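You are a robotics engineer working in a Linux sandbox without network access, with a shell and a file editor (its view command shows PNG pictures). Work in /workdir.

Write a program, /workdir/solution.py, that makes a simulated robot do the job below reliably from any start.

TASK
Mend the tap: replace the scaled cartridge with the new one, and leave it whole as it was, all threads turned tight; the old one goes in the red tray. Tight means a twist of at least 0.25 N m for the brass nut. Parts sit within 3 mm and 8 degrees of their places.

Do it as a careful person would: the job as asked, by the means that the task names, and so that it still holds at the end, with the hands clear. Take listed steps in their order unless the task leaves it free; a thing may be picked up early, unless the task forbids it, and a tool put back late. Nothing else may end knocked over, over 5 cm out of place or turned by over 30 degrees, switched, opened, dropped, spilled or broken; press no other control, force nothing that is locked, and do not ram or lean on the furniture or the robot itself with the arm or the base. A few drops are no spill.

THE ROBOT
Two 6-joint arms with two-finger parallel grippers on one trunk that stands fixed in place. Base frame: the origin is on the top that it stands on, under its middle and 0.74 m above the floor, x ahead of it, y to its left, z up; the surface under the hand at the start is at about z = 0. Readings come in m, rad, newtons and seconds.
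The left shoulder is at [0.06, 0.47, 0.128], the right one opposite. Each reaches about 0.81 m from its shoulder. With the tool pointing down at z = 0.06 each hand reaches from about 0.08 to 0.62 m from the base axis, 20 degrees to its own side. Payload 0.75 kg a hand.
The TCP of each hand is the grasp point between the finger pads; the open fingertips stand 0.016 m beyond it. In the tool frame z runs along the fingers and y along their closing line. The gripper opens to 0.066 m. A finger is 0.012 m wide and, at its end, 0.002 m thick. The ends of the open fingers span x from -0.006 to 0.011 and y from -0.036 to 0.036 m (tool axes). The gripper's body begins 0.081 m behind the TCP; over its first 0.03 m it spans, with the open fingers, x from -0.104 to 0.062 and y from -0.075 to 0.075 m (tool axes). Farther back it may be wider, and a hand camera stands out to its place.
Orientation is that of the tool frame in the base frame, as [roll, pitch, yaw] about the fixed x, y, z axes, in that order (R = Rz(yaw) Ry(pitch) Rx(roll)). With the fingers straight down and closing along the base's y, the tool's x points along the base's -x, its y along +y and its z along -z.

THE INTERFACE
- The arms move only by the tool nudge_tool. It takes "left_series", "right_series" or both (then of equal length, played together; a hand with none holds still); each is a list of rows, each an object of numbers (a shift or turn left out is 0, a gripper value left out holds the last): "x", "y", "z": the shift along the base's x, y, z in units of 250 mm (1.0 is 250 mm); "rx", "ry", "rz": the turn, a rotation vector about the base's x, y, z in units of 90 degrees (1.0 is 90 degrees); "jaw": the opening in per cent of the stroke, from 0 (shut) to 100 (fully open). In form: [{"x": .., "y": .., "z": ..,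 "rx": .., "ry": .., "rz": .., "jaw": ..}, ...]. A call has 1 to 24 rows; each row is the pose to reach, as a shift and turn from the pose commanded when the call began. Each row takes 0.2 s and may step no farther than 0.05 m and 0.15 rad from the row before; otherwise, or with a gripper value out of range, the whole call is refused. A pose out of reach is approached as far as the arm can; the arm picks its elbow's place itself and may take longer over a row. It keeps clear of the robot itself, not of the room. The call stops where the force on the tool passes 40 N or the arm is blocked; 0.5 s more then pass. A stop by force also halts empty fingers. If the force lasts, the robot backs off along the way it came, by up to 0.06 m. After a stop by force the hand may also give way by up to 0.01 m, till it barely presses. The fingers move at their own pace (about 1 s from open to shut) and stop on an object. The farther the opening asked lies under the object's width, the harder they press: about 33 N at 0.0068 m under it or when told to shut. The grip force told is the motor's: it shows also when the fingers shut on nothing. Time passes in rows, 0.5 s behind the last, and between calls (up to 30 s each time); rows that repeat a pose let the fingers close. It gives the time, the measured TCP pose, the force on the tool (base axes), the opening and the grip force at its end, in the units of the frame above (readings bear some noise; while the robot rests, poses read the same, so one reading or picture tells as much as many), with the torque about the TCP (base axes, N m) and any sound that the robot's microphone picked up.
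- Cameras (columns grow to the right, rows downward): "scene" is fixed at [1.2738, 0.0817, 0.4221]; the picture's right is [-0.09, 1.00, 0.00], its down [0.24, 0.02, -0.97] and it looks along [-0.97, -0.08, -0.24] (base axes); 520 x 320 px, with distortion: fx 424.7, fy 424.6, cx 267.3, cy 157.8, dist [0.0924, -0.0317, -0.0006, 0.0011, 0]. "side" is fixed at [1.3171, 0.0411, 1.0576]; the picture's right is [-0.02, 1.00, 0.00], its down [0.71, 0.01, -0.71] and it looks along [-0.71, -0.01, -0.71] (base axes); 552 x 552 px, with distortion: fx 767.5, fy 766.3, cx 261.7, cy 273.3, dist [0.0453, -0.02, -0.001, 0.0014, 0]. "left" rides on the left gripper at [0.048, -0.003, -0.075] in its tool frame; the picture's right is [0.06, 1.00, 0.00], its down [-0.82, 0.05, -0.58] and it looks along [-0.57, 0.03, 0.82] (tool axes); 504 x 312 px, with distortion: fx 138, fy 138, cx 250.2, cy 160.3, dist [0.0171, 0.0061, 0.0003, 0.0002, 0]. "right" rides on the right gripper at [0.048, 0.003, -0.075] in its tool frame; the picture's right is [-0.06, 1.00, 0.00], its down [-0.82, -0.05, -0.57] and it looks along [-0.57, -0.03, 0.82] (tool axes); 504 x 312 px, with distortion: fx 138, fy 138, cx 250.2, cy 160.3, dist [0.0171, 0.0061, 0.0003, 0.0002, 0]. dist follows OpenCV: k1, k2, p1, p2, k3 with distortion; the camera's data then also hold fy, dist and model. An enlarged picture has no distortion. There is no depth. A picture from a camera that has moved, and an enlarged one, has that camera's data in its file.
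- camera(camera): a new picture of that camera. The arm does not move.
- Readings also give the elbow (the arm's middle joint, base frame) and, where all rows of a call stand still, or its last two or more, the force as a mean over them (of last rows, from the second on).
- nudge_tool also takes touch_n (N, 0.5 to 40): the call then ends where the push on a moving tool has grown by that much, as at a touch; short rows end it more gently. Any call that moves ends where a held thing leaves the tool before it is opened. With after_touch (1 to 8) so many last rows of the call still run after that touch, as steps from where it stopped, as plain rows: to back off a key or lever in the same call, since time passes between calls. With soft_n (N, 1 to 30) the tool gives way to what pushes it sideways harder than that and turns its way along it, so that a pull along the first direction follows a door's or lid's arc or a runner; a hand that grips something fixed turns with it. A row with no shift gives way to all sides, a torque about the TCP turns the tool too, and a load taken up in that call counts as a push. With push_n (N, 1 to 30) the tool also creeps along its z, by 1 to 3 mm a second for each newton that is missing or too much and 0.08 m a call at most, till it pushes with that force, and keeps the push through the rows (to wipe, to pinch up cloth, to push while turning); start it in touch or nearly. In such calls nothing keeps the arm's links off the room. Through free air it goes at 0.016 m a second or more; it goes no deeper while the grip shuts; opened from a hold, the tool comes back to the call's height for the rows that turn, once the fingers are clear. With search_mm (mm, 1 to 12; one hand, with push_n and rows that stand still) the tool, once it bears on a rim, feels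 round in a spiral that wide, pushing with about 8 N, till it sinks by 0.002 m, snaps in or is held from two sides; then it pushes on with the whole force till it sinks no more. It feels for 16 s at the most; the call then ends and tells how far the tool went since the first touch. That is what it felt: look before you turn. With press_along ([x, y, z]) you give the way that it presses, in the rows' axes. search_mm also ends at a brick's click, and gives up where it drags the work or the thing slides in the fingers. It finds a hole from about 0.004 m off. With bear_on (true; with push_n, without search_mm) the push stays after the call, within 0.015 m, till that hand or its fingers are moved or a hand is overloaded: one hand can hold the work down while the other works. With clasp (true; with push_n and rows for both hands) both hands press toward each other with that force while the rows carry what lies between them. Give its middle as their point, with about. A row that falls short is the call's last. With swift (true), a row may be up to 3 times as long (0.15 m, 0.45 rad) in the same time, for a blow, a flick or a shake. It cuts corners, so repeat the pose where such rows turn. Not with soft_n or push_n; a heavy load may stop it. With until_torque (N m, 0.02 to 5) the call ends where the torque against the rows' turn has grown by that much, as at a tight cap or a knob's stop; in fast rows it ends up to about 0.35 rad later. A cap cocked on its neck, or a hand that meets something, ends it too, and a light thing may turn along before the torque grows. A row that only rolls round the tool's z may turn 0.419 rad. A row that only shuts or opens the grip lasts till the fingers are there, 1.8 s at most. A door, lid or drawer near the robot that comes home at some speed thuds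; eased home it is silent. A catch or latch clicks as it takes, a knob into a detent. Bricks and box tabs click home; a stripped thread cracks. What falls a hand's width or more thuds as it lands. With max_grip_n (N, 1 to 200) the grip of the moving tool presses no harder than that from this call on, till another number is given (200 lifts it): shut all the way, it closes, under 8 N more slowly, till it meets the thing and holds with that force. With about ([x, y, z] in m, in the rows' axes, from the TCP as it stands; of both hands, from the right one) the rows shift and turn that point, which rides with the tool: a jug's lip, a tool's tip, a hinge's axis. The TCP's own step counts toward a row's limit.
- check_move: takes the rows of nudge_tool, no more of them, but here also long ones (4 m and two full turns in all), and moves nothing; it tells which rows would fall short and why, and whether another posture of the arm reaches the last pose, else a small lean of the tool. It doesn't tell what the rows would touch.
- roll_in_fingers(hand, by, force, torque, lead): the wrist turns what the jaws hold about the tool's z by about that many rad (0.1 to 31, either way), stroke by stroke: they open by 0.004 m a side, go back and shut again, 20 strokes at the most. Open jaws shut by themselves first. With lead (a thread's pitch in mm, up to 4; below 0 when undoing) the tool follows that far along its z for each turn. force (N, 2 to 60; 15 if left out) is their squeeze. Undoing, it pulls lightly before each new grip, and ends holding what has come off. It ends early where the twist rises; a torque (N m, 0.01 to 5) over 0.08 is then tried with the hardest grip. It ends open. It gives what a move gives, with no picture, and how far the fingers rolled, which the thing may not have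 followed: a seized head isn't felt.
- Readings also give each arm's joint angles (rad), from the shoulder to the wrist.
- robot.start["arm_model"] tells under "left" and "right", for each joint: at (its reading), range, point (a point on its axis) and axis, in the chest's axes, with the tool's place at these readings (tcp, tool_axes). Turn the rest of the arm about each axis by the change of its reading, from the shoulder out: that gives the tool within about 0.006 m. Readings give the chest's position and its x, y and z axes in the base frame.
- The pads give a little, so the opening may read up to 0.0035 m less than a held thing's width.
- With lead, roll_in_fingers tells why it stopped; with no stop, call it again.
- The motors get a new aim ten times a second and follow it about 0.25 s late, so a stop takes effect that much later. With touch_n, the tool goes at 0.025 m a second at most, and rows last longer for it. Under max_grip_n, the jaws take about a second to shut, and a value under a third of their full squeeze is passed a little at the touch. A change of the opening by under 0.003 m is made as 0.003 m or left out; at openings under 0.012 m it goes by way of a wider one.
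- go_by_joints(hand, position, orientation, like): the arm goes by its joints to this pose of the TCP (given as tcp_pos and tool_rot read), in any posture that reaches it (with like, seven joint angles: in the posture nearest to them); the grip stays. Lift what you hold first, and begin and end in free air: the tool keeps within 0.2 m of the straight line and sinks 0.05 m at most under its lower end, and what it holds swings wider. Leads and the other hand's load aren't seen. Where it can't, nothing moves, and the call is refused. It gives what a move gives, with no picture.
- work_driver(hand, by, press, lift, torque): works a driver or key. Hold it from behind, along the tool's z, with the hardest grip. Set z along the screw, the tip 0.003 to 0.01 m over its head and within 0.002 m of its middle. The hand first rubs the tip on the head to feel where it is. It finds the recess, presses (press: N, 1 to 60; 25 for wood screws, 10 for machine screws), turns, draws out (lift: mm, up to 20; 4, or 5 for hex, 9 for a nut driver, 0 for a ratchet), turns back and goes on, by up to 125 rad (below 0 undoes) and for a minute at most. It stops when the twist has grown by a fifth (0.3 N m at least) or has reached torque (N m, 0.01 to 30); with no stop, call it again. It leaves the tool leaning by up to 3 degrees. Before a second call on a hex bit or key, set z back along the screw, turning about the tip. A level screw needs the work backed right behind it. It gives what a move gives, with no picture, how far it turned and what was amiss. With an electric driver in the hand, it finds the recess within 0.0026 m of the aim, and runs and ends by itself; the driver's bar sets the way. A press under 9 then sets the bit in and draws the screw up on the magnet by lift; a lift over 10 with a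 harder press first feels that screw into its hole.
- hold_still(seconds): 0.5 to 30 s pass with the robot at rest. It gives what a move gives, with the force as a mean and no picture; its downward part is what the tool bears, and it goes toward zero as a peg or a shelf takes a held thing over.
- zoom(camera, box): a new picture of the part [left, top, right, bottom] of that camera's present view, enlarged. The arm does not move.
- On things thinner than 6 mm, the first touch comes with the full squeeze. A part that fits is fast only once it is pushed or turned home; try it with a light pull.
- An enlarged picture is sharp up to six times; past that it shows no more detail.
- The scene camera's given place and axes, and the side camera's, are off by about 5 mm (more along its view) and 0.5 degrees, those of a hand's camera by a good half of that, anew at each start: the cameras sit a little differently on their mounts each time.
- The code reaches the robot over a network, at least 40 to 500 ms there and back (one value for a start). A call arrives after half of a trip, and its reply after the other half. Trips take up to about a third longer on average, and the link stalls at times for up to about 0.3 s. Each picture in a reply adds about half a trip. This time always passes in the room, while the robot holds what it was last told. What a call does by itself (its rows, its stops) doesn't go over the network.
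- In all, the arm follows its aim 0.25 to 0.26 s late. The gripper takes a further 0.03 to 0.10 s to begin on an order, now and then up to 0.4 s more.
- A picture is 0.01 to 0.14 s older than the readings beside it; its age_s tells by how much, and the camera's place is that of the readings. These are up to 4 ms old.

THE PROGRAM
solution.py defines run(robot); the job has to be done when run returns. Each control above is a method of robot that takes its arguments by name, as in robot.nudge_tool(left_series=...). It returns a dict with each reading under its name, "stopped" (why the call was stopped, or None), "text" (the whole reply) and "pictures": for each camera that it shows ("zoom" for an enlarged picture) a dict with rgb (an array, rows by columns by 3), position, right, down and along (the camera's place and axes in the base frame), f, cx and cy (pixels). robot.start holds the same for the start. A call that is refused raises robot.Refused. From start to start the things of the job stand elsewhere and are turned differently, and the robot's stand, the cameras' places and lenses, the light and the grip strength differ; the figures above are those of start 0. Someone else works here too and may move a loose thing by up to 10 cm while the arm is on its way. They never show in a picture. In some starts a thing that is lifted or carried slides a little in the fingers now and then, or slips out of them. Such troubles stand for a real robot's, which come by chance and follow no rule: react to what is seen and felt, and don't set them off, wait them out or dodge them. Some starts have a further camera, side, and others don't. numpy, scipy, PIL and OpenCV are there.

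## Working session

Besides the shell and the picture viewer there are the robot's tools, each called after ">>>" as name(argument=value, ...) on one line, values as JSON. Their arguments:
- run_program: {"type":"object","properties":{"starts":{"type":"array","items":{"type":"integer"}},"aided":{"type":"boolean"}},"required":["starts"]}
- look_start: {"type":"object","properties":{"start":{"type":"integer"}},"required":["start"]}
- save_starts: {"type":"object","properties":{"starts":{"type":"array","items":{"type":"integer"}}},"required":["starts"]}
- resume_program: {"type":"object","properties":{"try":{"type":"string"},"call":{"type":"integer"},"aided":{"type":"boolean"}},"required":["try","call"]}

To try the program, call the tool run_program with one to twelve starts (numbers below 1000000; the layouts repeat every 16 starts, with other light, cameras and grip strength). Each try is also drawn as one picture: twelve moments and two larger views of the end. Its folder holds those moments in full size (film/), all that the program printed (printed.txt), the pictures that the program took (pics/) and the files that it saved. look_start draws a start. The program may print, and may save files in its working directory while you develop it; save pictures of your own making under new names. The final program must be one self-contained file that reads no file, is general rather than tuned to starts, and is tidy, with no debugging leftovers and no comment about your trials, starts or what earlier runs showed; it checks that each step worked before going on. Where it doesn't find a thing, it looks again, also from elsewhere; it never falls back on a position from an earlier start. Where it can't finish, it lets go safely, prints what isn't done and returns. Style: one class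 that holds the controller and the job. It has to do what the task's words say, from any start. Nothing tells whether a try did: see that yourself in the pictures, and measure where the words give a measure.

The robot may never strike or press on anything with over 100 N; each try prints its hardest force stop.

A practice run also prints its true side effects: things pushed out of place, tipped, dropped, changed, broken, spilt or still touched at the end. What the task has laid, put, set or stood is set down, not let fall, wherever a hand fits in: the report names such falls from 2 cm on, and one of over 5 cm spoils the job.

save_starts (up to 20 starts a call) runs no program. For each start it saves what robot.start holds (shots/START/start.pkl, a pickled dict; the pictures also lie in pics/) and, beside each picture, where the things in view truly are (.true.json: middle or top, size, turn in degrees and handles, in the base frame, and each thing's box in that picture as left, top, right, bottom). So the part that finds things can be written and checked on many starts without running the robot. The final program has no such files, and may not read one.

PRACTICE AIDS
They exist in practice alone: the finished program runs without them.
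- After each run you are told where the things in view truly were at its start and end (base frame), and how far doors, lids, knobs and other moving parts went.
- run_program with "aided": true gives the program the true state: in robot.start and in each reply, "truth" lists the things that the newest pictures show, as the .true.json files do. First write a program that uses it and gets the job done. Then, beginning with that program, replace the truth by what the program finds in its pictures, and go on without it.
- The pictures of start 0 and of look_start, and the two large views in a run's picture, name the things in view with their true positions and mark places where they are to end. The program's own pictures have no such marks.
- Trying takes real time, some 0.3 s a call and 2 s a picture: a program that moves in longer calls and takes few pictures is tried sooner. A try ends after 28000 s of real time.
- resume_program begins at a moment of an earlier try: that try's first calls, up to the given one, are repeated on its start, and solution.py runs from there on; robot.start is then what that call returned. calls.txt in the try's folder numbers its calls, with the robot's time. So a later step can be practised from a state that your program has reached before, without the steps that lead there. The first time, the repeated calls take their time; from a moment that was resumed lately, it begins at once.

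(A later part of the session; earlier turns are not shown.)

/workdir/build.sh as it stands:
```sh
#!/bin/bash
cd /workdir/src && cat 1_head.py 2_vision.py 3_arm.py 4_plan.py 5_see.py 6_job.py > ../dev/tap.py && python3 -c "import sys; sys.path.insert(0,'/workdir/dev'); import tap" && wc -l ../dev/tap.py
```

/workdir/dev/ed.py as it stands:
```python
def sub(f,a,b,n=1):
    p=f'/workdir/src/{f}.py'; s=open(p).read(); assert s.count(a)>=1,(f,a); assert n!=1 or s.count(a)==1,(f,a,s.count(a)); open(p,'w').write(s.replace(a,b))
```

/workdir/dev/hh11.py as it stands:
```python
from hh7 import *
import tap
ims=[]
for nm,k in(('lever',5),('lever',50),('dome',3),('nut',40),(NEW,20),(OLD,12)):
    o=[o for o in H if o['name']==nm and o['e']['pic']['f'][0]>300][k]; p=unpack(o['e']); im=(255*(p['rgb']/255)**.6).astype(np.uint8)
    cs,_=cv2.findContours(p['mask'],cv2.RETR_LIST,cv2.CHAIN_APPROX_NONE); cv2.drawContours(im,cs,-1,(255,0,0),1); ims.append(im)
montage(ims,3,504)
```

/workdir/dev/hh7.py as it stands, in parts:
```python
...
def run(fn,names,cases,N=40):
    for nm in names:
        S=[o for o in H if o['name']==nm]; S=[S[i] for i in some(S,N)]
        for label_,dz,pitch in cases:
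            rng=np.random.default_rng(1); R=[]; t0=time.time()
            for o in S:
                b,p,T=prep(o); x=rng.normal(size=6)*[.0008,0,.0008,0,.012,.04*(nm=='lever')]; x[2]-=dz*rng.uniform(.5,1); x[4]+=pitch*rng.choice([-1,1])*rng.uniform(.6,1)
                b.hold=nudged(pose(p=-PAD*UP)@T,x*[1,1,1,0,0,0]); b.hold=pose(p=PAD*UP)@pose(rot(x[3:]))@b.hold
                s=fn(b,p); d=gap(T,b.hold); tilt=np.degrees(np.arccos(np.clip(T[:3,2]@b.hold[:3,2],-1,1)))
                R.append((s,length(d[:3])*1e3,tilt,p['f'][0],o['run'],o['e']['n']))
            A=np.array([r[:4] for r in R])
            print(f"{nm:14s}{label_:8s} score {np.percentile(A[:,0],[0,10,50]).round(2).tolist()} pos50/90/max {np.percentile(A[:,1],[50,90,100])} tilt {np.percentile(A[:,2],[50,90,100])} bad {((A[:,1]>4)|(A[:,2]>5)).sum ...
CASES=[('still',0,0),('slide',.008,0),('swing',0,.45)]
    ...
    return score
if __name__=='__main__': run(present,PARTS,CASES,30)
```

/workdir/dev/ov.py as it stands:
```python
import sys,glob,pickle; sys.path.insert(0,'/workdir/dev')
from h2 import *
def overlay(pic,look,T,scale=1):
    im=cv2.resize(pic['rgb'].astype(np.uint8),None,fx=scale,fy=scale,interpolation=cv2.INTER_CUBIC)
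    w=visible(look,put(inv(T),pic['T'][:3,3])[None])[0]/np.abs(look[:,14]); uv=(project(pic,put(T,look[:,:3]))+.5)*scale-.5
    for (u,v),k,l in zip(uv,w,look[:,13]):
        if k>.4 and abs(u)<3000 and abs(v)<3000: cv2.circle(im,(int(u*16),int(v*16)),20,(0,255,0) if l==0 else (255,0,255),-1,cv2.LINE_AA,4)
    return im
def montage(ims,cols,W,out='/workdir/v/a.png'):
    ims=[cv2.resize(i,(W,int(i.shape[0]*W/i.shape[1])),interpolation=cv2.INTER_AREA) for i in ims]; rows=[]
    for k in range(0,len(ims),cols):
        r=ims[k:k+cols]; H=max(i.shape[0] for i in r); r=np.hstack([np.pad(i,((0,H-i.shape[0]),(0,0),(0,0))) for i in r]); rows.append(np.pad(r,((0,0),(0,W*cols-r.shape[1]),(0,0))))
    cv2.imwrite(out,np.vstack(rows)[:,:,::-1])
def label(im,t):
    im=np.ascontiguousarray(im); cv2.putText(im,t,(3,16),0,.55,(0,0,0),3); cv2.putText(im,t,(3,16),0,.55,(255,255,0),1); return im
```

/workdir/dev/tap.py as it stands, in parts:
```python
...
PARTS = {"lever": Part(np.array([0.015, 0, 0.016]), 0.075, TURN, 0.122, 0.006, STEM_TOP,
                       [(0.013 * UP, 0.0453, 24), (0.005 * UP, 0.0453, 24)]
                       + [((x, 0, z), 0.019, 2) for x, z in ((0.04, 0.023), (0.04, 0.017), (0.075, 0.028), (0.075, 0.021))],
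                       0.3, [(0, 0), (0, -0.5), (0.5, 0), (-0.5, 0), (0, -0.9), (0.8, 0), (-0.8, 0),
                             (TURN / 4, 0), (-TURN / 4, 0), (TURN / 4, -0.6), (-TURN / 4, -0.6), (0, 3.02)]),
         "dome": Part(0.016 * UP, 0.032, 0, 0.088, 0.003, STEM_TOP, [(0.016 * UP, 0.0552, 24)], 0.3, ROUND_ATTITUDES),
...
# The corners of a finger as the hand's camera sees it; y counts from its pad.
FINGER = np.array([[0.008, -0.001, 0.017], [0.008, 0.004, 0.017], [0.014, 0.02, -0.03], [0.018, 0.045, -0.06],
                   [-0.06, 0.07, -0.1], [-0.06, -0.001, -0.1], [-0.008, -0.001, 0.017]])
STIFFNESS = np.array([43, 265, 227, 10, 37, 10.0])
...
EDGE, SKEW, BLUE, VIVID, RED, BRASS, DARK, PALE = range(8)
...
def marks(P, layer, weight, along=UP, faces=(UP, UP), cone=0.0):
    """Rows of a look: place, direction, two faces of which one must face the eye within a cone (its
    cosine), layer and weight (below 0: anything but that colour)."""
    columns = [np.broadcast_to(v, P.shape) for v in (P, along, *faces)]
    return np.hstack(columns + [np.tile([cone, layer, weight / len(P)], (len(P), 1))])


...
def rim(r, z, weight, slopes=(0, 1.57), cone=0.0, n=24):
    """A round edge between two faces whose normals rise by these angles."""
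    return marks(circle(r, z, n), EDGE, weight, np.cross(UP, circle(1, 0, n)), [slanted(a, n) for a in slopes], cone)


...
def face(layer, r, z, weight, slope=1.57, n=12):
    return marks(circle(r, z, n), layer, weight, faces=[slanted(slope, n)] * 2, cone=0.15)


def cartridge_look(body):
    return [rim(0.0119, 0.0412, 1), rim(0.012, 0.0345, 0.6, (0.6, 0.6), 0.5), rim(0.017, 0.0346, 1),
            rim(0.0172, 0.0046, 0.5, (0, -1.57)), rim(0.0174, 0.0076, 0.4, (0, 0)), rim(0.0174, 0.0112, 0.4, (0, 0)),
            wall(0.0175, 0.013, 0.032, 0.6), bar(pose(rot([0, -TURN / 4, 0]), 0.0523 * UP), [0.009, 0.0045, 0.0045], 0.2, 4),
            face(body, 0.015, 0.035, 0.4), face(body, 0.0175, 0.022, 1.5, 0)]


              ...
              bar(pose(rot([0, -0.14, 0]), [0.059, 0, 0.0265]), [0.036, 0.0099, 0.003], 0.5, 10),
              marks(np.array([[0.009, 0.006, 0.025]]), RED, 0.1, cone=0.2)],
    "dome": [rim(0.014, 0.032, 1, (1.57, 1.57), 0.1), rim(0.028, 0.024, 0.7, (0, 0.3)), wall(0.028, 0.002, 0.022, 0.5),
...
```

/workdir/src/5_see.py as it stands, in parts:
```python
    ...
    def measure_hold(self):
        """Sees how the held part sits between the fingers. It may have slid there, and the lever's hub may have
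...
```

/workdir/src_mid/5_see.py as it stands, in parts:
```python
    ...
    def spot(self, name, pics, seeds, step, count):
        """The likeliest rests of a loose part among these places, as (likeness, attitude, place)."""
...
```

View /workdir/v/a.png

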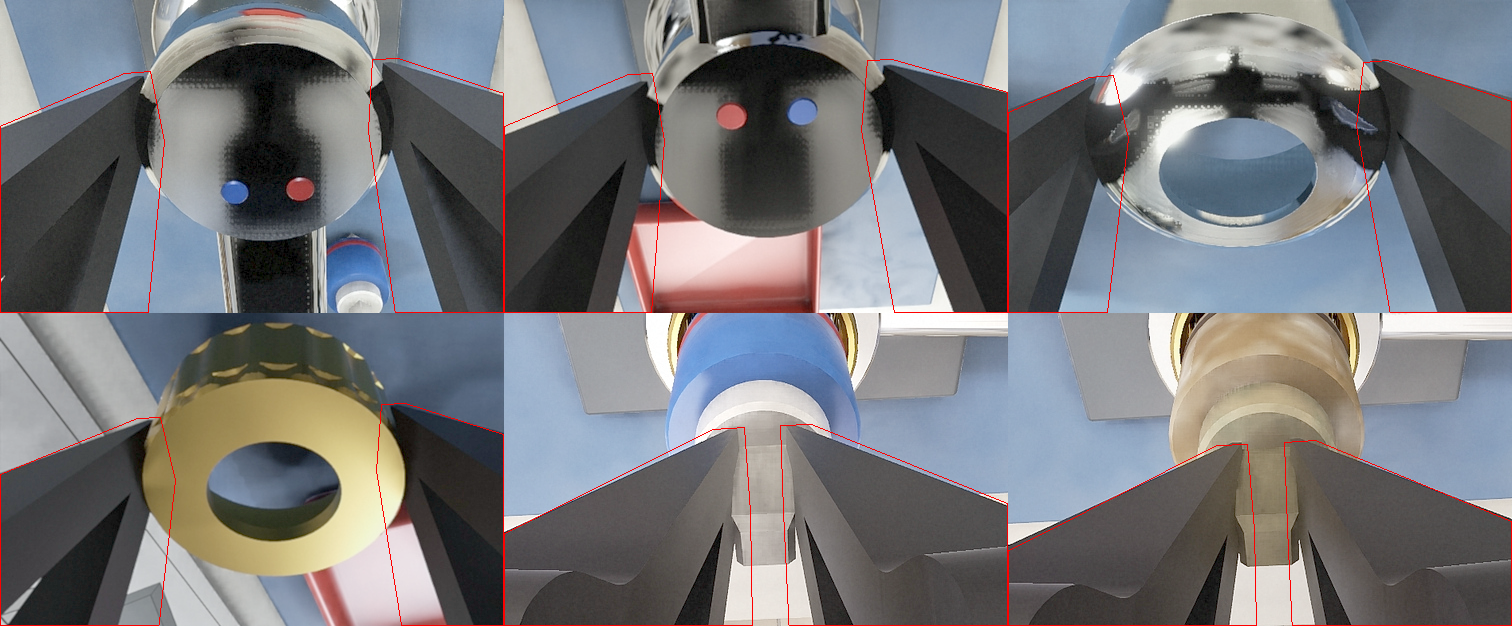

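```bash
cd /workdir/dev && export OMP_NUM_THREADS=1 OPENBLAS_NUM_THREADS=1 && python3 - <<'E'
from ed import sub
sub('1_head','''FINGER = np.array([[0.008, -0.001, 0.017], [0.008, 0.004, 0.017], [0.014, 0.02, -0.03], [0.018, 0.045, -0.06],
                   [-0.06, 0.07, -0.1], [-0.06, -0.001, -0.1], [-0.008, -0.001, 0.017]])''','''FINGER = np.array([[0.008, 0.001, 0.017], [0.008, 0.004, 0.017], [0.014, 0.02, -0.03], [0.018, 0.045, -0.06],
                   [-0.06, 0.07, -0.1], [-0.025, 0.001, -0.08], [-0.006, 0.001, 0.017]])''')
sub('2_vision','''              marks(np.array([[0.009, 0.006, 0.025]]), RED, 0.1, cone=0.2)],''','''              spot([0.008, 0.0058, 0.025], RED), spot([0.008, -0.0058, 0.025], VIVID)],''')
sub('2_vision','''def cartridge_look(body):''','''def spot(at, layer, r=0.0026):
    rows = np.vstack([rim(r, 0, 0.25, (1.57, 1.57), 0.2, 8), face(layer, r / 2, 0, 0.15, n=4)])
    rows[:, :3] += at
    return rows


def cartridge_look(body):''')
s=open('hh7.py').read()
s=s.replace("if __name__=='__main__': run(present,PARTS,CASES,30)","""def real(b,pic):
    L=[]; m=b.match; b.hand='right'; b.tool=lambda:pic['tool']; b.close_up=lambda *a:pic
    def mm(*a,**k): r=m(*a,**k); L.append(r[0]); return r
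    b.match=mm; b.measure_hold(); return max(L[-2:])
if __name__=='__main__': run(real,sys.argv[1].split(','),CASES,int(sys.argv[2]))""").replace("S=[o for o in H if o['name']==nm]","S=[o for o in H if o['name']==nm and o['e']['pic']['f'][0]>200]")
open('hh7.py','w').write(s)
E
../build.sh; python3 hh11.py; (python3 hh7.py 'lever,dome' 90 > o1.txt & python3 hh7.py 'old cartridge,new cartridge,nut' 50 > o2.txt; wait); cut -c1-190 o1.txt o2.txt
```

```text
1759 ../dev/tap.py
lever         still    score [0.69, 0.77, 0.85] pos50/90/max [1.  2.2 3.8] tilt [0.4 1.1 2. ] bad 0/89 0.38s []
lever         slide    score [0.69, 0.77, 0.84] pos50/90/max [1.  2.3 4.7] tilt [ 0.5  1.2 11.9] bad 1/89 0.44s ['032_2:71/0.81']
lever         swing    score [0.62, 0.75, 0.83] pos50/90/max [0.9 2.5 9. ] tilt [ 0.7  1.5 21.9] bad 3/89 0.42s ['032_2:71/0.79', '028_6:26/0.62', '028_6:278/0.65']
dome          still    score [0.71, 0.76, 0.81] pos50/90/max [1.6 2.4 2.7] tilt [0.5 1.  3.1] bad 0/90 0.23s []
dome          slide    score [0.69, 0.75, 0.81] pos50/90/max [1.7 2.4 2.8] tilt [0.5 1.2 3.2] bad 0/90 0.23s []
dome          swing    score [0.69, 0.74, 0.8] pos50/90/max [ 1.6  2.5 11.6] tilt [ 0.5  1.3 17.8] bad 3/90 0.26s ['032_6:335/0.72', '028_6:253/0.69', '028_6:44/0.72']
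old cartridge still    score [0.55, 0.6, 0.66] pos50/90/max [1.1 2.4 4.4] tilt [0.4 1.5 2.2] bad 1/50 0.30s ['032_9:225/0.72']
old cartridge slide    score [0.55, 0.59, 0.65] pos50/90/max [1.6 3.5 4.8] tilt [0.6 1.8 3. ] bad 3/50 0.34s ['028_6:118/0.63', '031_15:190/0.63', '032_9:225/0.73']
old cartridge swing    score [0.51, 0.58, 0.66] pos50/90/max [ 1.9 10.  26.3] tilt [ 1.6 15.8 27. ] bad 12/50 0.51s ['032_6:154/0.73', '028_6:118/0.67', '027_5:120/0.57', '028_6:122/0.57']
new cartridge still    score [0.61, 0.64, 0.72] pos50/90/max [1.3 2.7 3.3] tilt [0.5 1.4 2.1] bad 0/50 0.28s []
new cartridge slide    score [0.59, 0.65, 0.71] pos50/90/max [1.3 3.  4.8] tilt [0.7 1.8 3. ] bad 2/50 0.41s ['032_23:243/0.75', '032_23:248/0.74']
new cartridge swing    score [0.61, 0.65, 0.72] pos50/90/max [1.3 2.8 3.6] tilt [1.  3.2 4.1] bad 0/50 0.58s []
nut           still    score [0.78, 0.84, 0.89] pos50/90/max [1.5 2.2 3.7] tilt [0.3 0.6 1.4] bad 0/50 0.21s []
nut           slide    score [0.74, 0.83, 0.89] pos50/90/max [1.6 2.3 3.8] tilt [0.3 0.7 1.5] bad 0/50 0.23s []
nut           swing    score [0.74, 0.81, 0.87] pos50/90/max [1.5 2.3 3.7] tilt [0.4 0.8 1.3] bad 0/50 0.21s []
```

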